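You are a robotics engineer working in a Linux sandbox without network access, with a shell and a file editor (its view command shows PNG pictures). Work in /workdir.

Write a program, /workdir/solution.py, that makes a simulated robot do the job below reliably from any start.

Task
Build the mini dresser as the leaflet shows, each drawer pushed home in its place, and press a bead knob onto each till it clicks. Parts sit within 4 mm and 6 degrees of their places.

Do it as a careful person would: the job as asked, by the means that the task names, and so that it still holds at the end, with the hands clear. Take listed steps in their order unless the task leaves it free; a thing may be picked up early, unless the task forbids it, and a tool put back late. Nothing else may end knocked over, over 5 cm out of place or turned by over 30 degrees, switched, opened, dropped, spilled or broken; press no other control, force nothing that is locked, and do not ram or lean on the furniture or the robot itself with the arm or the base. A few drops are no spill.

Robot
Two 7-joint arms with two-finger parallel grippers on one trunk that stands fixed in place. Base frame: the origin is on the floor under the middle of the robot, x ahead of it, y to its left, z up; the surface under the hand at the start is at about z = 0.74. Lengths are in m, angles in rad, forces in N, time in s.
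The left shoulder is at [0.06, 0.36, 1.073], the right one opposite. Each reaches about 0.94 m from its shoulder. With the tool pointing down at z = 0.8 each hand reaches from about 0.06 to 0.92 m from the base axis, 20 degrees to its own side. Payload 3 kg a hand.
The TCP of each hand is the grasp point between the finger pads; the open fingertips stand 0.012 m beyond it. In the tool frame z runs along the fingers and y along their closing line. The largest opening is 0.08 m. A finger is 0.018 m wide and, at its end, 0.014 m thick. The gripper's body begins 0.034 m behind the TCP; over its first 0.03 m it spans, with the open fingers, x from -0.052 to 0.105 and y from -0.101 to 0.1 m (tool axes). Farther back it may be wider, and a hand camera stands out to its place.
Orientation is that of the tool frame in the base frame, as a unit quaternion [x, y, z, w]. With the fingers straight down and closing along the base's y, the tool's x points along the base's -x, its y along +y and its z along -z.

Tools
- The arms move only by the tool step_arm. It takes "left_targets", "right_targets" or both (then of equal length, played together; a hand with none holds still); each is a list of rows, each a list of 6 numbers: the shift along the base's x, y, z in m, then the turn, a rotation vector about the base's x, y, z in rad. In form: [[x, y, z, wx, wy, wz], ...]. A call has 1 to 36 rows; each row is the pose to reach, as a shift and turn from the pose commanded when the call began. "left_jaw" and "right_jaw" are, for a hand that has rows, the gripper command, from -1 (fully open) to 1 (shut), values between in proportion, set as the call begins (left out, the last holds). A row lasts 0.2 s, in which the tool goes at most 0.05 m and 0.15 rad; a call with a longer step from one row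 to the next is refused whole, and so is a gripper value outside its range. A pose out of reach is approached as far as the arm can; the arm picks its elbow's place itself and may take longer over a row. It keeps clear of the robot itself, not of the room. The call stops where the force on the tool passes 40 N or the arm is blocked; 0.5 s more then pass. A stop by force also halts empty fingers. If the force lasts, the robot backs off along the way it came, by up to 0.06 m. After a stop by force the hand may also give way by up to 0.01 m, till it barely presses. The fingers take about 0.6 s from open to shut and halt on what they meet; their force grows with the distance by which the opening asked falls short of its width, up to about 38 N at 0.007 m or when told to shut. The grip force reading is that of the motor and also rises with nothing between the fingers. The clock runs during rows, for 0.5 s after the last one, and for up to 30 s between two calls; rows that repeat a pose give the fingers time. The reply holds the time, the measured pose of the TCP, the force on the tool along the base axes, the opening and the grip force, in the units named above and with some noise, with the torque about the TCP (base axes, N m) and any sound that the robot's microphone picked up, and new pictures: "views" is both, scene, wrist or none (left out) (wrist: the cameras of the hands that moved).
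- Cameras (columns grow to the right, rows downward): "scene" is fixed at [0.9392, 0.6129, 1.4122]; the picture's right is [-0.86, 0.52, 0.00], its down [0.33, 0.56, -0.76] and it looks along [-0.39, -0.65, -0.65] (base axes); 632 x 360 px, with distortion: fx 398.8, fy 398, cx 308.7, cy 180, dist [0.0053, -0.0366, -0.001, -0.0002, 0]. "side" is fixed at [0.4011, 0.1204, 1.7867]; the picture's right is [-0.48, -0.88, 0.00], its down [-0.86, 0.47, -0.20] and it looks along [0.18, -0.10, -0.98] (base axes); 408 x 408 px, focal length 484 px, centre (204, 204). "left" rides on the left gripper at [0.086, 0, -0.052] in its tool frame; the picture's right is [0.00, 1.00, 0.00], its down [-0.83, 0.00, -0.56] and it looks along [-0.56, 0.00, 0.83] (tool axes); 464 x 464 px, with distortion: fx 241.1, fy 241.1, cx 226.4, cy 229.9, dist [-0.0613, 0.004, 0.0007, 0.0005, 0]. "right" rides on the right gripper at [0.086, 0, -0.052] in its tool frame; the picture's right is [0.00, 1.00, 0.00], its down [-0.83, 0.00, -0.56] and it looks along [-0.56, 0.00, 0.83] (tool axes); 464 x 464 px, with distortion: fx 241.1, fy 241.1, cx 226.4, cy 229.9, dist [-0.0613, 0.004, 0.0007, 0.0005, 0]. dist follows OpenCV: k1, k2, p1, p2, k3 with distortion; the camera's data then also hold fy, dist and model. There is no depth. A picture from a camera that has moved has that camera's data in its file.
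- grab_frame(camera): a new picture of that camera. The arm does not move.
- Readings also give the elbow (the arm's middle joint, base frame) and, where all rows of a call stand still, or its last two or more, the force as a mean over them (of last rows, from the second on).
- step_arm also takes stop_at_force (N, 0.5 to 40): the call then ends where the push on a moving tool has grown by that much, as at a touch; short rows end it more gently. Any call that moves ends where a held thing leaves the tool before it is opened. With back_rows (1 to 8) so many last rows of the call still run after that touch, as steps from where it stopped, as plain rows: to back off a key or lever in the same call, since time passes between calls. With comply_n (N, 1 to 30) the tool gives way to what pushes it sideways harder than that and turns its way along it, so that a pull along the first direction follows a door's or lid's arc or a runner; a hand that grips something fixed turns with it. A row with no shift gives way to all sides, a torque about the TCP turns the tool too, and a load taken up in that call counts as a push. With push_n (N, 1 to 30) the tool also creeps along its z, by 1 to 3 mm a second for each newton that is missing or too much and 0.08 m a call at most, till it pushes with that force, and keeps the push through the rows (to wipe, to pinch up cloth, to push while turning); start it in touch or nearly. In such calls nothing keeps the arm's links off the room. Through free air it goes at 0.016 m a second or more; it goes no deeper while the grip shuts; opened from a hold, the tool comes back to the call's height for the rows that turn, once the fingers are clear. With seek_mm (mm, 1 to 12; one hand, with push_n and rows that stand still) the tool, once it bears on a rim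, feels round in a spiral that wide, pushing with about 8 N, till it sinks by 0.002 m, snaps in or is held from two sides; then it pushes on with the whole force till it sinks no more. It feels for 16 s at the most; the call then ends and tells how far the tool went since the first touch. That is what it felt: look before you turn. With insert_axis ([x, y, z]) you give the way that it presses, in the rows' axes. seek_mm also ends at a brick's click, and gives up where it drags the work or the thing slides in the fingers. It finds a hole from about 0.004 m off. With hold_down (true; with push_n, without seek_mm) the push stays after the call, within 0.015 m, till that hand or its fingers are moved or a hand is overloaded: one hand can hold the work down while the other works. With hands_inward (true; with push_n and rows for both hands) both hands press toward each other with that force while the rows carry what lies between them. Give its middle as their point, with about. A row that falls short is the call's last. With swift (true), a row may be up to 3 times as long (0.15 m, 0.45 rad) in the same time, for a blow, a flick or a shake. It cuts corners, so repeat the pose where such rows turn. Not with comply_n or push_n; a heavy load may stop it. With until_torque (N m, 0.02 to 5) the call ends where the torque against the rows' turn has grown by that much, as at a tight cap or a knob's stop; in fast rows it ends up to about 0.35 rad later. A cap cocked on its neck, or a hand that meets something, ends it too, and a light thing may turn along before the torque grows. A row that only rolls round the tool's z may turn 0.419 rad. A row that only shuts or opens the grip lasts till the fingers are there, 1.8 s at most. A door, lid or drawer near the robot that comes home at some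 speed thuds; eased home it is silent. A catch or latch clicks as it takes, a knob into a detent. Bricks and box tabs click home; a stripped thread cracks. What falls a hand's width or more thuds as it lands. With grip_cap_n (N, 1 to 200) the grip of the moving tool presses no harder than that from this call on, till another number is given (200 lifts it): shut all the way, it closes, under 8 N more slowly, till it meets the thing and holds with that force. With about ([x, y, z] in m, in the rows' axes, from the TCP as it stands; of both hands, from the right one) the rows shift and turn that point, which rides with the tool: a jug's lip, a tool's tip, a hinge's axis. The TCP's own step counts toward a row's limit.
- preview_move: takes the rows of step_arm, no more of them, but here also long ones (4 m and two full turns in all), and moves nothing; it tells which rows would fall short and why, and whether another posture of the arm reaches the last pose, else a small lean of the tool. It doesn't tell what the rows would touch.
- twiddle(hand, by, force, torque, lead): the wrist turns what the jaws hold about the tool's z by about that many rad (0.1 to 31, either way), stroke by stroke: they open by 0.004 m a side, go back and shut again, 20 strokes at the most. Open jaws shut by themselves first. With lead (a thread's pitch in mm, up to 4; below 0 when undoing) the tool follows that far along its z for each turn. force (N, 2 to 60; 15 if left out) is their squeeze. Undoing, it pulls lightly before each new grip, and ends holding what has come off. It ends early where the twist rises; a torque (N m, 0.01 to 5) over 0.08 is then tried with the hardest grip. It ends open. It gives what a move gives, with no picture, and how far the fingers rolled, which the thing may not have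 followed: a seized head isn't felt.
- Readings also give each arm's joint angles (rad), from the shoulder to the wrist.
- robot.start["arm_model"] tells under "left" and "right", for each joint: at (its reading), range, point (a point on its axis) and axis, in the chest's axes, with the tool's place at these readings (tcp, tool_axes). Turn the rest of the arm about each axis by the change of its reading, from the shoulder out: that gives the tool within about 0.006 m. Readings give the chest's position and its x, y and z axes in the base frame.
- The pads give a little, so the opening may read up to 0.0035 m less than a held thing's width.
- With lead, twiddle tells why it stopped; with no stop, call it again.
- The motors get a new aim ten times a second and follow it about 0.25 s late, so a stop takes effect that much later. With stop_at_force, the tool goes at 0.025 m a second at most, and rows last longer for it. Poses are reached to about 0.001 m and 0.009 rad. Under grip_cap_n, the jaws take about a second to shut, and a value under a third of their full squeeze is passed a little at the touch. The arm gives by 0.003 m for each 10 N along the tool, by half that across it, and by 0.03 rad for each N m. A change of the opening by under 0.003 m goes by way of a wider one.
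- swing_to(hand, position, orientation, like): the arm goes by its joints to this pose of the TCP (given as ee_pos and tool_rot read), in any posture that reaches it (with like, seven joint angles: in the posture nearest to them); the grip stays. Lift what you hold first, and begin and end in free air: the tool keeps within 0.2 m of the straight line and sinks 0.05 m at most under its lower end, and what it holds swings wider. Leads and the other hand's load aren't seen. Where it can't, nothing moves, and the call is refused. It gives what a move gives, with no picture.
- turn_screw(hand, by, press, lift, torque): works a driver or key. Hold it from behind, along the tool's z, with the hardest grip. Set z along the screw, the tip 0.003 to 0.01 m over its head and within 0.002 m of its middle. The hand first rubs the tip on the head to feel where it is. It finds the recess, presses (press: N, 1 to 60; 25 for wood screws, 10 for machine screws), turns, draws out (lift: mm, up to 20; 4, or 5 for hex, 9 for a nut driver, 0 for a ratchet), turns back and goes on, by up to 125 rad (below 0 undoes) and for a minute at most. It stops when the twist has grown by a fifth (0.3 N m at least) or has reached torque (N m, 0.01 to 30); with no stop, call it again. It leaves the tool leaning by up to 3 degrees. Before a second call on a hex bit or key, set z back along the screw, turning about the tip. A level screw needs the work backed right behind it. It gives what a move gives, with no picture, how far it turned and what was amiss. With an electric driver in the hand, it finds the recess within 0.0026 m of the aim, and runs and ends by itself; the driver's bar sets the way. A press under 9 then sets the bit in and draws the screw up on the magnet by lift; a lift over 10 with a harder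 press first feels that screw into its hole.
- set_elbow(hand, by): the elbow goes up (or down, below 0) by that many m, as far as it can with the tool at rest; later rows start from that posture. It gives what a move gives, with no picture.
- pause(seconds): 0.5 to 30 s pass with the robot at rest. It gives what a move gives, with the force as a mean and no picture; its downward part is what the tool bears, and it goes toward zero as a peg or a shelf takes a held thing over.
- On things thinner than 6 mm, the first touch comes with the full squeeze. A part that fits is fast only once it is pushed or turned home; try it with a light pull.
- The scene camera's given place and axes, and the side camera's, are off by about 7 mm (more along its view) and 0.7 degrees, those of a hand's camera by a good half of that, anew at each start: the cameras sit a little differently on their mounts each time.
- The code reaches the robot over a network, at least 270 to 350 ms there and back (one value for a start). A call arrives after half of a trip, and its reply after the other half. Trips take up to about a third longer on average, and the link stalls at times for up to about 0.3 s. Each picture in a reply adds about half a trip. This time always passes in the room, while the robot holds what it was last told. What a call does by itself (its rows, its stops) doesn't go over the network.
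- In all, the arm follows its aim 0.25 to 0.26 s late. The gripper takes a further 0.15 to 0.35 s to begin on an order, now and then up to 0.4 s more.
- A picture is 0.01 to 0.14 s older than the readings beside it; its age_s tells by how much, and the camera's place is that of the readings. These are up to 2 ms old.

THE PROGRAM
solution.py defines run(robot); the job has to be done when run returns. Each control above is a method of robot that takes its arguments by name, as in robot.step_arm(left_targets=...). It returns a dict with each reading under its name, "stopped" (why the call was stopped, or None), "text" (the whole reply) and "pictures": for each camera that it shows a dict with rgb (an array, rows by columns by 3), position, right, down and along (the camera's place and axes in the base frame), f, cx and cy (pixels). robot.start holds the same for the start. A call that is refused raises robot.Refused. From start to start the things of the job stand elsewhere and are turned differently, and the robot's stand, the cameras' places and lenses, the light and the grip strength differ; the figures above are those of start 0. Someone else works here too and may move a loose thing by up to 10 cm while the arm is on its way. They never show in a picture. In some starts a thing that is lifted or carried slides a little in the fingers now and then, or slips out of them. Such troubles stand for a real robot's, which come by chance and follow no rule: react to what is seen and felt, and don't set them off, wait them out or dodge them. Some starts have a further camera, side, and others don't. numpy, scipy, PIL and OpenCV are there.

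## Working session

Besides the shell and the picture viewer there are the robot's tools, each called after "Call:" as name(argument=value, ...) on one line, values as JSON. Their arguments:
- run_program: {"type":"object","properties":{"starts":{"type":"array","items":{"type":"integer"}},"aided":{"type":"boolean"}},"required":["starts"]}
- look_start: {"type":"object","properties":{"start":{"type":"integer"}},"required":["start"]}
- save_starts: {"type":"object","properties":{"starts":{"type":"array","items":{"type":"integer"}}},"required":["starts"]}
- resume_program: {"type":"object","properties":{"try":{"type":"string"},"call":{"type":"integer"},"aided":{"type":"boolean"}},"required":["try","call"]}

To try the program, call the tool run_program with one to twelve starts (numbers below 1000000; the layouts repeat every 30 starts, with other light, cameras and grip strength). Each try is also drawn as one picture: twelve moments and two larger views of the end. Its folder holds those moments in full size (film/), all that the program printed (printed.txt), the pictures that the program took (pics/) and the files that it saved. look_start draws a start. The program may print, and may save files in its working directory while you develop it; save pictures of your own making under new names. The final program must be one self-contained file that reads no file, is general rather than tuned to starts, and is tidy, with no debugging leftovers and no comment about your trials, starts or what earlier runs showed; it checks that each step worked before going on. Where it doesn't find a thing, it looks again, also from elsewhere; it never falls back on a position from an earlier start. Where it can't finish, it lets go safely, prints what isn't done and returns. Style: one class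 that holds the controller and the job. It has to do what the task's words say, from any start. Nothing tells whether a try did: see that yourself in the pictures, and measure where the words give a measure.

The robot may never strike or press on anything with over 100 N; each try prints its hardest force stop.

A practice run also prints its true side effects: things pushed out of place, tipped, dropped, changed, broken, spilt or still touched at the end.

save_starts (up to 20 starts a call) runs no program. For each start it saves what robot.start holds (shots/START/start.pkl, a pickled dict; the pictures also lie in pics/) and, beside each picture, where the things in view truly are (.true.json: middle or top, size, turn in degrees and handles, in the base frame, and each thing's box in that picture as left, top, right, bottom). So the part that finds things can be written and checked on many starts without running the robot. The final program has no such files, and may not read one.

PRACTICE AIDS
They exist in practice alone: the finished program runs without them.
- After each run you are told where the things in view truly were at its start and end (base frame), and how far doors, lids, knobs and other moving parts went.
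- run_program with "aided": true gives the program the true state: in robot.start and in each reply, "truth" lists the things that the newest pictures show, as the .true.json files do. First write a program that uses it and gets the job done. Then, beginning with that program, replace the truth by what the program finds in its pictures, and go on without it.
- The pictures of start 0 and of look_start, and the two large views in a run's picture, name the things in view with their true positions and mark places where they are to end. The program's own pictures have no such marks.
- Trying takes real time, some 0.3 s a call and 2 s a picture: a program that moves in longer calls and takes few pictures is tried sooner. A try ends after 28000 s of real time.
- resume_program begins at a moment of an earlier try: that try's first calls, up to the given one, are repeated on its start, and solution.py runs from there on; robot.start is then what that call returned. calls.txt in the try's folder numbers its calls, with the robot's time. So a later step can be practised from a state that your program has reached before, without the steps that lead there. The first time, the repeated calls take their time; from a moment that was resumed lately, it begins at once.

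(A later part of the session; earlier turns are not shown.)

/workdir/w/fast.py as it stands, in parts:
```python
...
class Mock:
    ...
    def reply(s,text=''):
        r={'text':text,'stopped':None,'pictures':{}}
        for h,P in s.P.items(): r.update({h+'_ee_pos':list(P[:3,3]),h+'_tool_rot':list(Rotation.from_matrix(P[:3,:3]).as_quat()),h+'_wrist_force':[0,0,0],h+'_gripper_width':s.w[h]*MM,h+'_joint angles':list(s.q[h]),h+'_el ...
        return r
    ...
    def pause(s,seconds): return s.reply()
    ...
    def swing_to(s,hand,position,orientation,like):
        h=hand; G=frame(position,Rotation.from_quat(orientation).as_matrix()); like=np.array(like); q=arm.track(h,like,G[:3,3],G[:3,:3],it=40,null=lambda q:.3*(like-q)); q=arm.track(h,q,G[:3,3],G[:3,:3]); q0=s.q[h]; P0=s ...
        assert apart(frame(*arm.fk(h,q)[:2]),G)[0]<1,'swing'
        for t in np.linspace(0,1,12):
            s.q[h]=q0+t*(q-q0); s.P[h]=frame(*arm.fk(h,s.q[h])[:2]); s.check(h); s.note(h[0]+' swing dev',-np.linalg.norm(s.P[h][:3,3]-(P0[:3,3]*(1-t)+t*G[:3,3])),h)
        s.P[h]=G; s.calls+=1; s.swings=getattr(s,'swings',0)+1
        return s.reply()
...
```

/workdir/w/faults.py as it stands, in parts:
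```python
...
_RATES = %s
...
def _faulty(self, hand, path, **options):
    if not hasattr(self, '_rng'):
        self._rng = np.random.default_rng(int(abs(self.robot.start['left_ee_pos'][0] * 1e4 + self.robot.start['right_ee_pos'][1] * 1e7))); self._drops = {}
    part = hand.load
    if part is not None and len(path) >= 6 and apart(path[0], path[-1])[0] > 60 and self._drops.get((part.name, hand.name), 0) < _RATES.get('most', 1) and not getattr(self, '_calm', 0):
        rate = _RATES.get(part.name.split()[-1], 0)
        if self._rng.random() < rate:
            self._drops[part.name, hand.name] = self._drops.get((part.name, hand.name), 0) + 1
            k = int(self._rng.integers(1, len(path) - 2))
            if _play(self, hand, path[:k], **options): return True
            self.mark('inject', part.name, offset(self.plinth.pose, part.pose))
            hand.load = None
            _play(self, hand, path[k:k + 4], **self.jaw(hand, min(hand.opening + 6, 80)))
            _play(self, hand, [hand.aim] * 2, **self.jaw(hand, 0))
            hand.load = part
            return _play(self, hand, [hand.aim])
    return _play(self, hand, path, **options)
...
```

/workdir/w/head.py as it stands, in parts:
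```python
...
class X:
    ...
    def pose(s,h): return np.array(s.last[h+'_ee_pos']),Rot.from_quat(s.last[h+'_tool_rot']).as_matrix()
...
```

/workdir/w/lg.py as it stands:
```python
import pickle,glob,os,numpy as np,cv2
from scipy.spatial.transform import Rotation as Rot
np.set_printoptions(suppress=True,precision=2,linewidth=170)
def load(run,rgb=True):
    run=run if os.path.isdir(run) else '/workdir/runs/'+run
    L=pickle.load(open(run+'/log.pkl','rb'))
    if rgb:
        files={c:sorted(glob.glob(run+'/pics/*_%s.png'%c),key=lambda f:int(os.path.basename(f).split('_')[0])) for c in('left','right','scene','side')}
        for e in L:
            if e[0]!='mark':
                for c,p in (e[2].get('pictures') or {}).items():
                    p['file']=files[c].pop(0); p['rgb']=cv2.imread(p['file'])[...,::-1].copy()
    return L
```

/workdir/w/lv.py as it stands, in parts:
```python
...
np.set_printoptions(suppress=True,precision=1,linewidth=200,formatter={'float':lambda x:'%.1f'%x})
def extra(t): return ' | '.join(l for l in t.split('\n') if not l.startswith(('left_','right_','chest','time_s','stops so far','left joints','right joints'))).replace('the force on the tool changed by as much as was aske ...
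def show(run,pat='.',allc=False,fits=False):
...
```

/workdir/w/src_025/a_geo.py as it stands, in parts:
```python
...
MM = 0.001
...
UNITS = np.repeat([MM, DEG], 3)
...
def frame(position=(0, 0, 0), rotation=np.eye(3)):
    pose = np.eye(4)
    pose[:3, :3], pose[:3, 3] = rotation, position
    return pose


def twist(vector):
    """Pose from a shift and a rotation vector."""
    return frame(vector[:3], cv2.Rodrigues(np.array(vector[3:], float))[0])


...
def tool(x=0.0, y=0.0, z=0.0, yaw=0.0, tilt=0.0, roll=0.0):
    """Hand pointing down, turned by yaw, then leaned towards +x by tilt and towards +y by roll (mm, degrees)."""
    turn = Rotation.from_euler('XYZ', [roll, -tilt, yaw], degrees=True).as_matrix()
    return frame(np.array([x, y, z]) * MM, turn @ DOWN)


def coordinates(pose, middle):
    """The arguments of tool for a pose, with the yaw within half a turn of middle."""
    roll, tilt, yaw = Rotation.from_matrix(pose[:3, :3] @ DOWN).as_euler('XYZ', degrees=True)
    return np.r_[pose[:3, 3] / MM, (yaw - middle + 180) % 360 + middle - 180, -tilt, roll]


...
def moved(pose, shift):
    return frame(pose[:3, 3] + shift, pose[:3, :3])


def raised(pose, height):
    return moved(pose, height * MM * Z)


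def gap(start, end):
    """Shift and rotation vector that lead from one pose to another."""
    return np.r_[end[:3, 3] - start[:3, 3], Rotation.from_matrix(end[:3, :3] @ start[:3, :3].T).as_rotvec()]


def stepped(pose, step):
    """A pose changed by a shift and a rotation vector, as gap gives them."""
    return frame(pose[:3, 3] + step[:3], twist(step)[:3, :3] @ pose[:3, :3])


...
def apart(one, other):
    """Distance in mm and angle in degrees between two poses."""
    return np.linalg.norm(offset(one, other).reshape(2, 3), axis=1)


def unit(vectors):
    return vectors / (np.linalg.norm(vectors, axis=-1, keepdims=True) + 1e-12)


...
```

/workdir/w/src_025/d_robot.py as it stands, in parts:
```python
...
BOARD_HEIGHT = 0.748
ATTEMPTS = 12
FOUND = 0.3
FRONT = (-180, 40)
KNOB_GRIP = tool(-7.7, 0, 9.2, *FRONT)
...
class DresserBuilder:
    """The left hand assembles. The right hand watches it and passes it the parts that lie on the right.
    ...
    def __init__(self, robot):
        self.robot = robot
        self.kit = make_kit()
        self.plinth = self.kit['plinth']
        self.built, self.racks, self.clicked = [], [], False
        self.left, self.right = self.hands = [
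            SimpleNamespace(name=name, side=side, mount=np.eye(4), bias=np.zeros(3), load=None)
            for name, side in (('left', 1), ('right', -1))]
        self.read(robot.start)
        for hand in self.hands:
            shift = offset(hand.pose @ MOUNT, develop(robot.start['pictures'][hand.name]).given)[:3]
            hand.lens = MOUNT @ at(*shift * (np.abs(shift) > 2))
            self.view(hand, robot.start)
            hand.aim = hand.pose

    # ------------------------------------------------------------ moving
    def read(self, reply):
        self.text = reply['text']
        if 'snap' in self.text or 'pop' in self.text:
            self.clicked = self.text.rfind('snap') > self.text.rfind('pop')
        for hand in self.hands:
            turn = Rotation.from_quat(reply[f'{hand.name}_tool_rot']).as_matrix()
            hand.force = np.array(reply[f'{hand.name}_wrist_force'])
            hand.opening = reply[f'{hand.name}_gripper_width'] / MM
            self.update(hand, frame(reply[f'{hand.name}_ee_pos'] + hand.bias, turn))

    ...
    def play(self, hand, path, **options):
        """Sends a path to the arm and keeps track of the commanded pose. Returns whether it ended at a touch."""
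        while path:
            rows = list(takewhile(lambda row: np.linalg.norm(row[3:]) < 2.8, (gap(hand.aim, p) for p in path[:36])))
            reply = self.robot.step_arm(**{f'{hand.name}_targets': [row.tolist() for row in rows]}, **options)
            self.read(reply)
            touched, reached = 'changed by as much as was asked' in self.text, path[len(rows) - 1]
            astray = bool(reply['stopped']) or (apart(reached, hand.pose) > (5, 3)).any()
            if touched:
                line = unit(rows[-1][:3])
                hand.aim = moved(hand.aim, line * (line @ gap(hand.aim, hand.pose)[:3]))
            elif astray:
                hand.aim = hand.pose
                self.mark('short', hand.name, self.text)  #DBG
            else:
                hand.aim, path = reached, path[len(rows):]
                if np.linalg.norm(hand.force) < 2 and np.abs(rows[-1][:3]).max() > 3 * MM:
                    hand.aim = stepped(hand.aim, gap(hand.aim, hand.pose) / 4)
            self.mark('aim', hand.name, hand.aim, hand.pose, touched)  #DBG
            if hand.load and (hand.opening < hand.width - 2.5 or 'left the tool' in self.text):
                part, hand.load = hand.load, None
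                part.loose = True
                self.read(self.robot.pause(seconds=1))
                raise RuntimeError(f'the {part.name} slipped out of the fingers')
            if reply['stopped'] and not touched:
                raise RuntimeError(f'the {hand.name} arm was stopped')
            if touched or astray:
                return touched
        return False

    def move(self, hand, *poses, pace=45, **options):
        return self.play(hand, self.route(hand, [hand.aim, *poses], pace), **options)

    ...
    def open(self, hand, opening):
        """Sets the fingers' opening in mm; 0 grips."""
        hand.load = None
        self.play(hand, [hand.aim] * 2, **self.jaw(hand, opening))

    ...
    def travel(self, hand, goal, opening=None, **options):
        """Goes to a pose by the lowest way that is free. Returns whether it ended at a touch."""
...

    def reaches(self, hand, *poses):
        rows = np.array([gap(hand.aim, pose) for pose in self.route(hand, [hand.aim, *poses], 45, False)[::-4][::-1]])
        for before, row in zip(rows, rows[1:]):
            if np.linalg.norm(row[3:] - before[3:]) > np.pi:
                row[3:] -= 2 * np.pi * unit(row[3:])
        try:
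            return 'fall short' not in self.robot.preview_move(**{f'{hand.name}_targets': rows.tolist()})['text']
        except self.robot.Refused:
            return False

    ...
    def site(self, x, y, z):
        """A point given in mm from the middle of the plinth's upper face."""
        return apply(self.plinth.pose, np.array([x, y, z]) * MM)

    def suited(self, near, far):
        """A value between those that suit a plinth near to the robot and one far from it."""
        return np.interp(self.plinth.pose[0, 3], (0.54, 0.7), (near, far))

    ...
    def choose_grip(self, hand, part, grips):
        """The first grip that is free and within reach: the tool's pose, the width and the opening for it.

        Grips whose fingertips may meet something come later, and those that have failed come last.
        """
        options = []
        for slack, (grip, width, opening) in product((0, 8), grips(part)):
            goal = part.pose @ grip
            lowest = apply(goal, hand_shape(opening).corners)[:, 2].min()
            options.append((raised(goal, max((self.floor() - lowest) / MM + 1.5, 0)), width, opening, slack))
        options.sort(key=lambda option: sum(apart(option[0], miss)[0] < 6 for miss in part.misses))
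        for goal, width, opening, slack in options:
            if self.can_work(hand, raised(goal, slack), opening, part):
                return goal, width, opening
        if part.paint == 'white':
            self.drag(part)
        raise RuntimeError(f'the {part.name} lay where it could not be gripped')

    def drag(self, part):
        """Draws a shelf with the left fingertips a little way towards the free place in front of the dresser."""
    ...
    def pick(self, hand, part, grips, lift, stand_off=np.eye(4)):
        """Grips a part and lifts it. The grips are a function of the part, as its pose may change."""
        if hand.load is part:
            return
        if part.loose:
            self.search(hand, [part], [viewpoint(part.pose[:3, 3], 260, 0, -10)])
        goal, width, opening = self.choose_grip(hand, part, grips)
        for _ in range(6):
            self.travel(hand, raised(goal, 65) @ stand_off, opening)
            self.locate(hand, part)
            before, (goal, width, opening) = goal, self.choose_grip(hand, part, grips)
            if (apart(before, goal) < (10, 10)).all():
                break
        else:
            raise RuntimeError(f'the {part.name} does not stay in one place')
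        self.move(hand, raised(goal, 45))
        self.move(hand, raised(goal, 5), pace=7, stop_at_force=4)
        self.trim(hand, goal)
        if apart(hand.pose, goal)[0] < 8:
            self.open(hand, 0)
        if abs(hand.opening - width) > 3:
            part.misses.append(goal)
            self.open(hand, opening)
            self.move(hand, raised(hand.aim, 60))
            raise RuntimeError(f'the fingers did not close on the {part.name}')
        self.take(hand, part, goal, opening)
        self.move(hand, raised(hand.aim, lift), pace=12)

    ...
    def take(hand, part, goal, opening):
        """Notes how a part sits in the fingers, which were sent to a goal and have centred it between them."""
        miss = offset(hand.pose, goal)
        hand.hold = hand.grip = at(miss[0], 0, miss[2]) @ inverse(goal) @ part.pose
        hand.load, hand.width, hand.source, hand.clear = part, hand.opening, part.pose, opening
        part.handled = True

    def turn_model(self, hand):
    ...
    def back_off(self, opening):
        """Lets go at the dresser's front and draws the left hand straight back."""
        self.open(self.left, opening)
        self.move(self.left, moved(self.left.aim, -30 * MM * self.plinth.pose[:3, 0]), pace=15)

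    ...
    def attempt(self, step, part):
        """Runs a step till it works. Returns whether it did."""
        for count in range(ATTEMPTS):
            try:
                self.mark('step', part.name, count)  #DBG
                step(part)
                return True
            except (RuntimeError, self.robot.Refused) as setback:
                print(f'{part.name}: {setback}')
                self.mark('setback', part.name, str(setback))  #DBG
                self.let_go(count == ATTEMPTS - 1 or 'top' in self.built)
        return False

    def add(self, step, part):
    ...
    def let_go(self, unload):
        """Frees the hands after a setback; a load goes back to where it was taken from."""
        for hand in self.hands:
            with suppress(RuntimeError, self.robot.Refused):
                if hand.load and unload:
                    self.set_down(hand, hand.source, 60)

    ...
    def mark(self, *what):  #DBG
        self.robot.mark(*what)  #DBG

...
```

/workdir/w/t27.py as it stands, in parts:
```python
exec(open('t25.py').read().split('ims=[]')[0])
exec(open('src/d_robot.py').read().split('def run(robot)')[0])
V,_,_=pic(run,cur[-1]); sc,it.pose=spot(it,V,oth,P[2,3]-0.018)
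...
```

```bash
cd /workdir/w; python - <<'E'
from lg import *
import glob
np.set_printoptions(suppress=True,precision=1,linewidth=200)
for r in ('014_start21','015_start21'):
    L=load(r,False); last=None
    for e in L:
        if e[0]=='swing_to': print(r,np.array(e[1]['position']),np.array(e[1].get('like',[])), np.array(last[e[1]['hand']+'_joint angles']),e[2].get('refused') or (np.array(e[2][e[1]['hand']+'_joint angles']),e[2]['time_s']-last['time_s'],np.array(e[2][e[1]['hand']+'_ee_pos'])*1e3-np.array(e[1]['position'])*1e3), [l[:150] for l in e[2].get('text','').split('\n') if not l.startswith(('left','right','chest','time'))])
        if e[0]!='mark' and 'left_elbow' in e[2]: last=e[2]
for r in sorted(glob.glob('/workdir/runs/020*')):
    L=load(r,False); out=[]
    for e in L:
        if e[0]=='mark':
            if e[2][0]=='step' and e[2][2]==0 and e[2][1] in('right panel','right shelf','left shelf','top','pink drawer','orange drawer','pink knob','blue knob'): out.append(' '.join('%4.1f'%v for v in np.array(last['left_joint angles'])[[0,2,4]]))
        elif 'left_elbow' in e[2]: last=e[2]
    print(r[-3:],' |'.join(out))
E
python -c "
import arm; print(arm.AM['left']['range'].T)"
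```

```text
[[-2.86234 -1.72788 -2.86234  0.10472 -2.86234 -0.57596 -3.64774]
 [ 2.86234  1.72788  2.86234  3.03687  2.86234  3.12414  2.07694]]Traceback (most recent call last):
  File "<stdin>", line 5, in <module>
  File "/workdir/w/lg.py", line 6, in load
    L=pickle.load(open(run+'/log.pkl','rb'))
                  ~~~~^^^^^^^^^^^^^^^^^^^^^
FileNotFoundError: [Errno 2] No such file or directory: '/workdir/runs/014_start21/log.pkl'
```

```bash
cd /workdir/w; python - <<'E'
from lg import *
import glob
np.set_printoptions(suppress=True,precision=1,linewidth=200)
for r in sorted(glob.glob('/workdir/runs/020*')):
    L=load(r,False); out=[]
    for e in L:
        if e[0]=='mark':
            if e[2][0]=='step' and e[2][2]==0 and e[2][1] in('right panel','right shelf','left shelf','top','pink drawer','orange drawer','pink knob','blue knob'): out.append(' '.join('%4.1f'%v for v in np.array(last['left_joint angles'])[[0,2,4]]))
        elif 'left_elbow' in e[2]: last=e[2]
    print(r[-3:],' |'.join(out))
E
grep -B1 -A1 swing_to ../runs/015_start21/calls.txt; grep -n -B6 -A6 "swing_to" ../runs/015_start21/solution.py | head -40; cat ../runs/015_start21/printed.txt | tail -5 | cut -c1-300
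```

```text
210  0.2  0.4 -0.1 | 0.6 -0.1 -0.1 | 1.2 -0.5  0.2 | 1.2 -0.5  0.2 | 0.1 -0.0 -1.8 | 0.5  0.2 -1.8 | 0.5  0.2 -1.7 | 0.4  0.2 -1.8
211  0.2  0.2 -0.1 | 0.6 -0.1 -0.1 | 1.5 -0.7  0.1 | 1.5 -0.7  0.5 | 0.3 -0.3 -2.1 | 0.7  0.1 -1.9 | 0.6  0.2 -1.8 | 0.4  0.2 -2.0
212  0.3  0.2 -0.1 | 0.5 -0.0 -0.1 | 1.6 -0.8 -0.3 | 1.7 -0.8  0.3 | 0.3 -0.3 -2.1 | 0.7  0.2 -1.9 | 0.6  0.3 -1.8 | 0.5  0.3 -1.9
213  0.1  0.3 -0.1 | 0.5 -0.1 -0.1 | 1.0 -0.5  0.1 | 0.9 -0.4  0.2 |-0.0  0.0 -1.8 | 0.4  0.2 -1.9 | 0.4  0.2 -1.7 | 0.4  0.1 -1.9
214  0.3  0.1  0.0 | 0.7 -0.3  0.0 | 1.5 -0.7  0.5 | 1.4 -0.7  0.7 |-2.3  2.2 -2.3 |-1.6  2.3 -2.2 |-1.4  2.1 -2.0 |-1.6  2.2 -2.3
215  0.3  0.2 -0.0 | 0.5 -0.1 -0.1 | 1.6 -0.9 -0.1 | 1.6 -0.9  0.2 | 0.2 -0.3 -2.3 | 0.6  0.2 -2.0 | 0.5  0.3 -1.9 | 0.4  0.3 -2.1
216  0.1  0.2 -0.0 | 0.6 -0.2 -0.0 | 1.5 -0.7  0.7 | 1.3 -0.6  0.8 | 0.5 -0.6 -2.3 | 0.9 -0.3 -2.1 | 0.9 -0.3 -1.9 | 0.8 -0.3 -2.2
217  0.2  0.2 -0.1 | 0.4 -0.0 -0.1 | 1.6 -0.9 -0.3 | 1.6 -0.8  0.5 | 0.2 -0.3 -2.3 | 0.6  0.2 -2.0 | 0.5  0.3 -1.9 | 0.4  0.3 -2.1
218 -0.1  0.5 -0.0 | 0.4 -0.1 -0.1 | 1.0 -0.5  0.2 | 0.9 -0.4  0.2 | 0.1 -0.3 -1.9 | 0.5  0.0 -2.0 | 0.4  0.1 -1.9 | 0.3  0.1 -2.0
219  0.3  0.3 -0.1 | 0.6 -0.1 -0.1
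220  0.2  0.2 -0.1 | 0.5 -0.1 -0.1 | 1.5 -0.7  0.2 | 1.4 -0.7  0.7 |-0.2  0.1 -2.2 | 0.3  0.4 -2.1 | 0.3  0.4 -1.9 | 0.3  0.3 -2.1
221 -0.0  0.4 -0.1 | 0.4 -0.1 -0.1 | 1.0 -0.5  0.2 | 0.8 -0.4  0.2 | 0.1 -0.3 -1.9 | 0.5  0.0 -2.0 | 0.4  0.1 -1.9 | 0.3  0.0 -2.1
12 24.8 s step_arm
13 26.7 s swing_to
12-    show('el-',robot.set_elbow(hand='right',by=-0.03))
13-    show('el4',robot.set_elbow(hand='right',by=0.2))
14-    show('mv',mv([-0.25,0.05,0.14,0,0,0.8],9))
15-    show('el5',robot.set_elbow(hand='right',by=0.2))
16-    r=mv([0,0,0,0,0,0],2); show('hold',r)
17-    q=np.array(r['right_joint angles']); q[0]-=0.6; q[2]+=0.6; q[4]+=0.3
18:    show('sw',robot.swing_to(hand='right',position=r['right_ee_pos'],orientation=r['right_tool_rot'],like=list(q)))
el4 19.8 [0.6391, -0.256, 0.8512] [0.001 1.    0.    0.   ] [0.2597, -0.283, 1.3237] [0.487, 0.466, -0.309, 2.073, 0.23, 0.634, 0.024] | right hand out of reach, approached as far as the arm can: row 1
mv 22.5 [0.3897, -0.2079, 0.9897] [-0.392  0.92   0.     0.001] [0.0119, -0.4144, 1.3939] [0.62, -0.468, -0.197, 2.763, -0.117, 0.84, -0.284] | 
el5 23.6 [0.3894, -0.2078, 0.9899] [-0.391  0.92   0.002 -0.001] [0.0115, -0.4153, 1.39] [0.621, -0.466, -0.197, 2.761, -0.115, 0.843, -0.284] | right hand out of reach, approached as far as the arm can: row 1
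hold 24.8 [0.3894, -0.2078, 0.9899] [-0.391  0.92   0.002 -0.001] [0.0115, -0.4153, 1.39] [0.621, -0.466, -0.197, 2.761, -0.115, 0.843, -0.284] | 
sw 26.7 [0.3896, -0.2075, 0.9897] [-0.392  0.92   0.003 -0.002] [-0.0173, -0.3413, 1.3925] [0.119, -0.476, 0.326, 2.756, 0.204, 0.855, -0.527] | 
```

```bash
cd /workdir/w; python - <<'E'
from lg import *
import glob
for r in sorted(glob.glob('/workdir/runs/02[045]*')):
    L=load(r,False); step='survey'; out=[]
    for e in L:
        if e[0]=='mark':
            if e[2][0]=='step': step=e[2][1]
            if e[2][0]=='short': out.append((step,e[2][1][0],[l[:60] for l in e[2][2].split('\n') if not l.startswith(('left_','right_','chest','time','left joints','right joints','stops'))]))
    if out: print(r[-12:],len(out),out[0])
p='src/d_robot.py'; s=open(p).read()
def rep(a,b):
    global s
    assert s.count(a)==1,a; s=s.replace(a,b)
rep("mount=np.eye(4), bias=np.zeros(3), load=None)","mount=np.eye(4), bias=np.zeros(3), load=None, strained=False)")
rep('''            hand.opening = reply[f'{hand.name}_gripper_width'] / MM
''','''            hand.joints = reply[f'{hand.name}_joint angles']
            hand.opening = reply[f'{hand.name}_gripper_width'] / MM
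''')
rep('''                hand.aim = hand.pose
                self.mark('short\'''','''                hand.aim, hand.strained = hand.pose, True
                self.mark('short\'''')
rep('''            if hand.load and (hand.opening < hand.width - 2.5 or 'left the tool' in self.text):
                part, hand.load = hand.load, None
                part.loose = True
                self.read(self.robot.pause(seconds=1))
                raise RuntimeError(f'the {part.name} slipped out of the fingers')
            if reply['stopped'] and not touched:
                raise RuntimeError(f'the {hand.name} arm was stopped')
            if touched or astray:
                return touched
        return False
''','''            self.check_load(hand)
            if not touched and (reply['stopped'] or astray and hand.load):
                raise RuntimeError(f'the {hand.name} arm was stopped')
            if touched or astray:
                return touched
        return False

    def check_load(self, hand):
        part = hand.load
        if part and not part.loose and (hand.opening < hand.width - 2.5 or 'left the tool' in self.text):
            part.loose = True
            self.read(self.robot.pause(seconds=1))
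            if hand.opening < 2:
                hand.load = None
            raise RuntimeError(f'the {part.name} slipped {"in" if hand.load else "out of"} the fingers')
''')
rep('''    def reaches(self, hand, *poses):
''','''    def unwind(self, hand):
        """Swings an arm back to its posture of the start, high in free air, if it fell short or has wound itself up."""
        if not (hand.strained or abs(hand.joints[2]) > 1 or hand.joints[4] * hand.side > 1.3):
            return
        turn = coordinates(hand.aim, -70 * hand.side)[3:]
        with suppress(RuntimeError, self.robot.Refused):
            self.travel(hand, self.plinth.pose @ tool(self.suited(-60, -160), 230 * hand.side, 260, *turn))
        if hand.pose[2, 3] > self.site(0, 0, 220)[2]:
            with suppress(self.robot.Refused):
                self.mark('unwind', hand.name, hand.joints)  #DBG
                self.read(self.robot.swing_to(hand=hand.name, position=[0.5, 0.28 * hand.side, 1.05],
                                              orientation=[0, 1, 0, 0],
                                              like=list(self.robot.start[f'{hand.name}_joint angles'])))
                hand.aim, hand.strained = hand.pose, False
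                self.mark('unwound', hand.name, hand.joints, self.text)  #DBG
        self.check_load(hand)

    def reaches(self, hand, *poses):
''')
rep('''        if part.paint == 'white':
            self.drag(part)
''','''        hand.strained = True
        if part.paint == 'white':
            self.drag(part)
''')
rep('''        self.move(hand, raised(goal, 45))
''','''        self.travel(hand, raised(goal, 45), opening)
''')
rep('''        part.handled = True
''','''        part.handled, part.stalls = True, 0
''')
rep('''        self.open(self.left, opening)
        self.move(self.left, moved''','''        self.open(self.left, max(opening, self.left.opening + 4))
        self.move(self.left, moved''')
rep('''        """Runs a step till it works. Returns whether it did."""
        for count in range(ATTEMPTS):
            try:
                self.mark('step', part.name, count)  #DBG
                step(part)
                return True
            except (RuntimeError, self.robot.Refused) as setback:
                print(f'{part.name}: {setback}')
                self.mark('setback', part.name, str(setback))  #DBG
                self.let_go(count == ATTEMPTS - 1 or 'top' in self.built)
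        return False
''','''        """Runs a step till it works, and gives up sooner if the part cannot be got hold of. Returns whether it did."""
        part.stalls = 0
        for count in range(ATTEMPTS):
            try:
                self.mark('step', part.name, count)  #DBG
                for hand in self.hands:
                    self.unwind(hand)
                step(part)
                return True
            except (RuntimeError, self.robot.Refused) as setback:
                print(f'{part.name}: {setback}')
                self.mark('setback', part.name, str(setback))  #DBG
            part.stalls += 1
            if part.stalls > STALLS:
                break
            self.let_go('top' in self.built)
        self.let_go(True)
        return False
''')
rep('''                if hand.load and unload:''','''                if hand.load and (unload or hand.load.loose):''')
rep("ATTEMPTS = 12\n","ATTEMPTS = 12\nSTALLS = 6\n")
open(p,'w').write(s)
E
python build.py; nproc; for g in "0 1 2 3 4 5 6 7" "8 9 10 11 12 13 14 15" "16 17 18 19 20 21 22 23" "24 25 26 27 28 29 30 31"; do (OMP_NUM_THREADS=1 timeout 560 python fast.py $g > f_${g%% *}.txt 2>&1 &) ; done; sleep 280; cat f_0.txt f_8.txt f_16.txt f_24.txt | grep -v "sing\|limit\|stretch\|wall\|arms\|wrist" | tr '\n' ' ' | sed 's/== /\n/g' | cut -c1-260
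```

```text
020_start213 1 ('back panel', 'l', [])
020_start214 2 ('top', 'l', ['stopped in row 8 (left hand): the held thing left the tool; '])
020_start215 2 ('top', 'l', ['stopped in row 1 (left hand): the held thing left the tool; '])
020_start217 2 ('right panel', 'l', [])
020_start218 2 ('back panel', 'l', [])
020_start219 1 ('right shelf', 'l', ['stopped in row 20 (left hand): the held thing left the tool;'])
020_start220 3 ('top', 'l', [])
024_start213 1 ('right shelf', 'l', ['stopped in row 5 (left hand): the held thing left the tool; '])
024_start214 2 ('left shelf', 'l', ['stopped in row 2 (left hand): the held thing left the tool; '])
024_start216 2 ('top', 'l', [])
024_start218 2 ('right panel', 'l', [])
024_start221 2 ('right shelf', 'l', [])
025_start210 2 ('left shelf', 'l', [])
025_start211 75 ('teal knob', 'r', ['the right forearm leant on something, up to 11 N', 'stopped in row 8 (right hand): the arm was blocked (forearm '])
025_start212 1 ('right shelf', 'l', ['stopped in row 1 (left hand): the force on the tool passed i'])
025_start213 2 ('right shelf', 'l', ['stopped in row 10 (left hand): the held thing left the tool;'])
025_start217 6 ('left shelf', 'l', [])
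025_start220 76 ('right shelf', 'l', ['stopped in row 11 (left hand): the force on the tool passed '])
025_start221 4 ('left shelf', 'l', [])
1487 lines
2
```

```bash
cd /workdir/w; python - <<'E'
from vt import *
import glob
np.set_printoptions(suppress=True,precision=1,linewidth=200)
for r in sorted(glob.glob('/workdir/runs/02[04]*')):
    L=load(r,False); step='survey'; aim={}; n=-1
    for e in L:
        if e[0]=='mark':
            a=e[2]
            if a[0]=='step': step=a[1]
            if a[0]=='aim': aim[a[1]]=a[2]
            if a[0]=='short' and 'stopped in' not in a[2]:
                h=a[1]; rows=last[1][h+'_targets']; R=last[2]; P=frame(R[h+'_ee_pos'],Rotation.from_quat(R[h+'_tool_rot']).as_matrix())
                print(r[-12:],n,step,h,len(rows),'err',gap(stepped(aim[h],np.array(rows[-1])),P)/UNITS,'last rows',apart(twist(rows[-1]),twist(rows[-2])) if len(rows)>1 else '', 'w%.0f'%(R[h+'_gripper_width']*1e3),np.array(R[h+'_joint angles']),list(last[1])[1:])
        else: last=e; n+=1
E
cat f_0.txt | head -30; ps aux | grep fast.py | wc -l
```

```text
020_start213 51 back panel left 2 err [ 1.3  0.1  4.4  0.3 -0.2 -0.2] last rows [0. 0.] w4 [ 0.1  1.   0.3  1.2 -0.1  0.9 -1.2] []
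020_start217 66 right panel left 7 err [-29.6   6.7   0.1  -0.1   0.5  -0.1] last rows [1.8 0.1] w5 [ 0.4  0.1  0.   2.6 -0.1  0.3  0.5] []
020_start218 42 back panel left 3 err [-5.1 -3.2  2.2  0.1 -0.1  0.2] last rows [2.8 2.7] w4 [-0.5  0.5  0.5  2.   0.2  0.7 -1.7] []
020_start218 46 back panel left 15 err [-64.3 -37.7   0.8   0.1   0.1  -0.1] last rows [1. 0.] w4 [-0.1  0.5  0.5  2.   0.1  0.6 -1.3] []
020_start220 219 top left 2 err [ 0.4  0.4  4.9 -1.2  0.1 -0.2] last rows [0. 0.] w43 [ 0.4  0.4  0.1  2.1 -0.   0.7 -2.7] []
020_start220 470 pink knob left 11 err [ 4.  -1.2 -2.9  0.1  0.3 -0.3] last rows [7.4 0.5] w40 [ 0.3  0.2  0.4  2.6 -2.   0.5 -0.6] ['left_jaw']
024_start216 373 top left 2 err [ 0.7 -1.6  5.5  0.6  0.2  0.1] last rows [0. 0.] w14 [ 0.5  0.5 -0.   1.9  0.   0.7 -1.1] []
024_start216 374 top left 3 err [-0.1  0.8 -5.5 -0.5 -0.2 -0.3] last rows [3.6 0.1] w14 [ 0.5  0.5 -0.   1.9  0.   0.7 -1.2] []
024_start218 63 right panel left 9 err [-42.3  10.8   1.7  -0.1  -0.2   0.2] last rows [1.5 0. ] w4 [ 0.2  0.4 -0.1  2.2 -0.1  0.4  0.3] []
024_start221 189 right shelf left 6 err [-0.3 -0.7 -4.9  0.2  0.3  0.2] last rows [13.1  0.7] w66 [ 0.8  0.6 -0.5  2.   0.5  0.7  0. ] ['left_jaw']
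9
```

```bash
cd /workdir/w; python lv.py 020_start217 'right panel' -a | sed -n 8,22p | cut -c1-220; python lv.py 020_start218 'back panel' -a | sed -n 7,20p | cut -c1-220;  python lv.py 020_start220 '^top' -a | grep -B6 -A3 '#219' | cut -c1-200; python - <<'E'
from lg import *
L=[e for e in load('020_start217',False) if e[0]!='mark']
print(L[66][1]); print(L[66][2]['stopped']); print(L[66][2]['text'])
E
```

```text
  #62 147s l r4 [14.9 141.4 96.8 -0.0 5.8 0.7] F [-0.3 -0.1 0.3] w4.7  
  #63 153s l r10 [-31.3 76.5 97.8 -0.1 5.8 0.6] F [0.5 0.5 -0.7] w4.7 stopped in row 6 (left hand): TOUCH 
   slid right panel [-1.2 0.5 -7.6 0.5 1.3 -0.0]
  #66 158s l r7 [-61.4 83.9 107.3 -0.4 6.8 -0.6] F [-0.2 -0.9 0.0] w4.7  
  #67 165s l r5 [-31.9 -60.3 107.1 -0.4 7.4 -0.7] F [-0.1 -0.3 0.0] w4.7  
   slid right panel [-1.3 0.2 -7.6 -0.0 1.3 0.0]
  #70 168s l r2 [-17.0 -60.3 103.3 0.2 7.6 -0.0] F [-0.6 0.4 0.8] w4.7  
  #71 169s l r1 [-16.7 -60.2 103.3 -0.2 7.6 -0.0] F [-0.9 0.5 -0.6] w4.7  
  #72 170s l r1 [-16.5 -60.2 103.4 -0.2 7.2 -0.4] F [-0.7 -0.1 -0.3] w4.7  
  #73 172s l r11 [-16.0 -60.8 98.5 -0.1 7.2 -0.3] F [0.5 0.1 -0.4] w4.7 stopped in row 5 (left hand): TOUCH 
   lower right panel [0.4 -0.5 13.3 -0.3 0.1 -0.1] [0.5 0.1 -0.4]
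   creep [4.0 0.0 -0.0] [0.4 0.1 0.5]
  #74 173s l r2 [-15.8 -60.5 97.3 -0.3 7.2 -0.3] F [0.0 0.7 -0.1] w4.7  
   creep [2.8 -0.3 -0.2] [0.1 0.7 0.0]
  #75 174s l r2 [-15.8 -60.5 97.4 -0.3 7.2 -0.3] F [0.4 -0.5 0.1] w4.7  
  #37 91s l r2 [-63.6 230.7 73.5 -90.1 -0.6 -10.3] F [0.6 -0.3 -0.1] w4.5  
  #38 93s l r4 [-63.3 231.3 97.7 -90.1 -0.6 -10.3] F [0.4 0.0 0.2] w4.5  
  #39 95s l r12 [-63.3 218.0 98.5 -90.1 -0.5 -10.2] F [0.3 0.1 0.1] w4.5 stopped in row 3 (left hand): TOUCH 
   slid back panel [7.5 -0.4 -11.8 0.3 -10.4 0.0]
  #42 101s l r3 [-68.5 222.1 107.2 -90.1 0.4 -20.4] F [0.6 0.3 -0.3] w4.5  
  #43 111s l r12 [-44.0 28.6 105.3 -90.1 0.4 -20.4] F [0.5 0.0 0.0] w4.5 stopped in row 9 (left hand): TOUCH 
   slid back panel [10.2 -0.3 -16.1 0.3 -7.9 0.0]
  #46 116s l r15 [-107.7 -9.7 118.3 -90.2 0.2 -17.8] F [0.3 -0.4 -0.2] w4.5  
  #47 123s l r6 [42.0 23.7 118.1 -90.2 0.2 -17.8] F [0.6 -1.1 -0.4] w4.5  
   slid back panel [8.6 -0.4 -16.3 0.3 -8.0 0.0]
  #50 126s l r2 [40.2 39.0 108.8 -90.2 0.2 -18.1] F [-1.4 -0.4 -0.1] w4.5  
  #51 128s l r1 [41.3 40.5 107.3 -90.2 0.2 -17.8] F [0.4 -0.1 -0.3] w4.5  
  #52 129s l r2 [40.5 39.8 108.6 -90.3 0.4 -18.2] F [-0.4 0.1 0.0] w4.5  
  #53 132s l r11 [40.0 40.0 90.4 -90.1 0.3 -18.2] F [-0.1 0.6 0.1] w4.5 stopped in row 11 (left hand): TOUCH 
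  #216 414s l r2 [0.1 1.2 122.8 -180.2 -0.6 -1.1] F [0.3 0.5 5.6] w43.2  
   creep [3.2 0.1 -0.0] [-5.6 0.5 0.3]
  #217 415s l r2 [0.2 1.2 122.8 -180.2 -0.6 -1.3] F [-0.9 -0.1 6.3] w43.2  
   creep [3.2 0.1 -0.1] [-6.3 -0.1 -0.9]
  #218 416s l r2 [0.1 2.0 122.6 -180.1 -0.5 -1.5] F [0.6 -0.3 6.9] w43.2  
   creep [3.0 -0.7 0.0] [-6.9 -0.3 0.6]
  #219 418s l r2 [0.3 1.6 122.4 -180.4 -0.5 -1.7] F [-0.8 -0.5 10.5] w43.2  
   creep [2.8 -0.3 -0.2] [-10.5 -0.5 -0.8]
  #220 419s l r2 [1.0 0.9 128.4 -179.8 -0.2 1.0] F [0.4 -0.3 0.2] w43.2  
   slid top [0.1 0.2 0.1 0.2 -0.0 -0.0]
{'left_targets': [[-0.0017031720656848215, 0.00040564557836236803, 0.0005413662753164239, -0.0009677955361096727, -0.0010727176899334786, 8.007197960823635e-05], [-0.006095563182450969, 0.0014517841751916505, 0.0019375214063958035, -0.003464128412208049, -0.0038388445511923774, 0.0002912683379621064], [-0.01210148572986569, 0.0028822185831010316, 0.003846549850932912, -0.006878491528470946, -0.0076202580370555995, 0.0005909958934736102], [-0.0186452520874969, 0.004440751594703862, 0.005926536066622634, -0.010599920354807783, -0.011739176514436369, 0.0009319581101100721], [-0.024651174634911843, 0.005871186002613243, 0.007835564511159632, -0.014016646751212685, -0.0155184950536852, 0.0012581022741305111], [-0.02904356575167788, 0.006917324599442526, 0.009231719642239011, -0.016516140073049294, -0.01828182034838092, 0.0015046259212672941], [-0.0307467378173627, 0.007322970177804894, 0.009773085917555435, -0.01748548660574076, -0.01935316317647694, 0.0016020348593784911]]}
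None
time_s: 157.8
left_ee_pos: [0.4734, 0.1779, 0.8735]
left_tool_rot: [0.0, 0.998, -0.005, 0.059]
left_wrist_force: [-0.2, -0.9, 0.0]
left_ft_torque: [-0.02, -0.04, 0.01]
left_gripper_width: 0.0047
left_grasp_force: 28.0
left_joint angles: [0.382, 0.07, 0.028, 2.635, -0.124, 0.325, 0.525]
left_elbow: [0.1585, 0.3228, 1.3809]
right_ee_pos: [0.4553, -0.1505, 1.0014]
right_tool_rot: [-0.571, 0.787, 0.137, 0.19]
right_wrist_force: [0.4, -0.3, 0.0]
right_ft_torque: [-0.02, -0.02, -0.01]
right_gripper_width: 0.08
right_grasp_force: 0.0
right_joint angles: [0.464, -0.304, -0.019, 2.683, 0.695, 0.531, -1.379]
right_elbow: [0.0421, -0.3648, 1.399]
left joints allow a turn about the tool's z of: [4.189, -1.571]
chest position: [-0.0001, 0.0001, 1.073]
chest axes: [[1.0, 0.0, 0.0001], [0.0, 1.0, 0.0], [-0.0001, 0.0, 1.0]]
```

```bash
cd /workdir/w; pkill -f fast.py; python - <<'E'
p='src/d_robot.py'; s=open(p).read()
def rep(a,b):
    global s
    assert s.count(a)==1,a; s=s.replace(a,b)
a=s.index("            touched, reached = 'changed by"); b=s.index("    def check_load")
s=s[:a]+'''            touched, reached = 'changed by as much as was asked' in self.text, path[len(rows) - 1]
            if touched:
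                line = unit(rows[-1][:3])
                reached = moved(hand.aim, line * (line @ gap(hand.aim, hand.pose)[:3]))
            stopped = bool(reply['stopped']) and not touched
            astray = stopped or (apart(reached, hand.pose) > (5, 3)).any()
            hand.aim, path = hand.pose if astray else reached, path[len(rows):]
            if astray: self.mark('short', hand.name, self.text)  #DBG
            if not touched and np.linalg.norm(hand.force) < 2 and np.abs(rows[-1][:3]).max() > 3 * MM:
                hand.aim = stepped(hand.aim, gap(hand.aim, hand.pose) / 4)
            self.mark('aim', hand.name, hand.aim, hand.pose, touched)  #DBG
            self.check_load(hand)
            short = astray and ('out of reach' in self.text or 'blocked' in self.text)
            hand.strained |= short
            if stopped or short and hand.load:
                raise RuntimeError(f'the {hand.name} arm {"fell short" if short else "was stopped"}')
            if touched or astray:
                return touched
        return False

'''+s[b:]
open(p,'w').write(s)
E
python build.py; for g in "0 1 2 3 4 5 6 7" "8 9 10 13 21 22 25 26"; do (OMP_NUM_THREADS=1 OPENBLAS_NUM_THREADS=1 timeout 560 python -u fast.py $g > f_${g%% *}.txt 2>&1 &) ; done; sleep 5; while pgrep -f fast.py >/dev/null; do sleep 5; done; cat f_0.txt f_8.txt | grep -v "sing\|limit\|stretch\|wall\|arms\|wrist" | tr '\n' ' ' | sed 's/== /\n/g; s/  */ /g' | cut -c1-260
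```

```text
1487 lines

0 ((685, -5), (-175, -28, -176)) The dresser is built. calls 451 rows 2287 pics 83 swings 0 
1 ((585, 45), (-176, 143, -91)) The dresser is built. calls 453 rows 2300 pics 83 swings 0 l q3 -1.003 top [-176 143 73 -1 0 0] 
2 ((535, 45), (-197, 80, 87)) The dresser is built. calls 453 rows 2311 pics 83 swings 0 l q3 -1.446 top [-197 80 73 -3 0 0] 
3 ((735, 45), (-163, 25, -27)) The dresser is built. calls 450 rows 2269 pics 83 swings 0 
4 ((585, 95), (-170, -20, -162)) The dresser is built. calls 453 rows 2330 pics 83 swings 0 l jump -0.682 blue knob [ -66 257 181 -180 40 0] l q3 -1.232 blue knob [ -60 280 190 -180 40 0] 
5 ((535, 95), (-150, 164, 87)) The dresser is built. calls 453 rows 2311 pics 83 swings 0 l jump -0.532 top [-150 164 53 -3 0 0] l q3 -1.669 top [-150 164 73 -3 0 0] 
6 ((635, 95), (-211, 167, 91)) The dresser is built. calls 451 rows 2254 pics 83 swings 0 l jump -0.867 blue knob [ -87 257 181 -180 40 0] l q3 -1.230 top [-211 167 73 1 0 0] 
7 ((535, 95), (-163, 200, 75)) The dresser is built. calls 453 rows 2315 pics 83 swings 0 l q3 -1.862 top [-163 200 73 -15 0 0] 
8 ((735, 95), (-151, 93, -87)) The dresser is built. calls 451 rows 2257 pics 83 swings 0 
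9 ((585, -5), (-151, 57, -96)) The dresser is built. calls 453 rows 2302 pics 83 swings 0 
10 ((585, 95), (-160, -3, -20)) The dresser is built. calls 452 rows 2308 pics 83 swings 0 l jump -0.691 blue knob [ -66 257 181 -180 40 0] l q3 -1.232 blue knob [ -60 280 190 -180 40 0] 
13 ((585, -55), (-163, 190, -90)) The dresser is built. calls 453 rows 2302 pics 83 swings 0 
21 ((735, -55), (-184, 206, -103)) The dresser is built. calls 451 rows 2264 pics 83 swings 0 
22 ((535, 45), (-124, -29, -94)) The dresser is built. calls 453 rows 2308 pics 83 swings 0 
25 ((535, 95), (-183, 131, -170)) The dresser is built. calls 459 rows 2394 pics 83 swings 1 l jump -0.566 top [-183 131 53 -80 0 0] l q3 -2.685 top [-183 131 8 -80 0 0] l swing dev -0.056 pink drawer [-47 259 297 -78 18 21] 
26 ((585, -55), (-172, 124, 12)) The dresser is built. calls 452 rows 2304 pics 83 swings 0 l q3 -1.199 top [-145 25 148 -90 0 -38] 
```

```bash
cd /workdir/w; sed -i "s/if part is not None and len(path) >= 6 and/if part is not None and 'stop_at_force' not in options and not part.loose and len(path) >= 3 and/; s/k = int(self._rng.integers(1, len(path) - 2))/k = int(self._rng.integers(1, len(path) - 1))/" faults.py; cat >> faults.py <<'E'
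if _RATES.get('unwind'):
    _unwind = DresserBuilder.unwind
    def _forced(self, hand):
        hand.strained |= self._rng.random() < _RATES['unwind']
        return _unwind(self, hand)
    DresserBuilder.unwind = _forced
E
python build.py "{'top':0.3,'drawer':0.15,'knob':0.08,'most':1,'unwind':0.2}"; cp -r src src_026
```

```text
1532 lines
```

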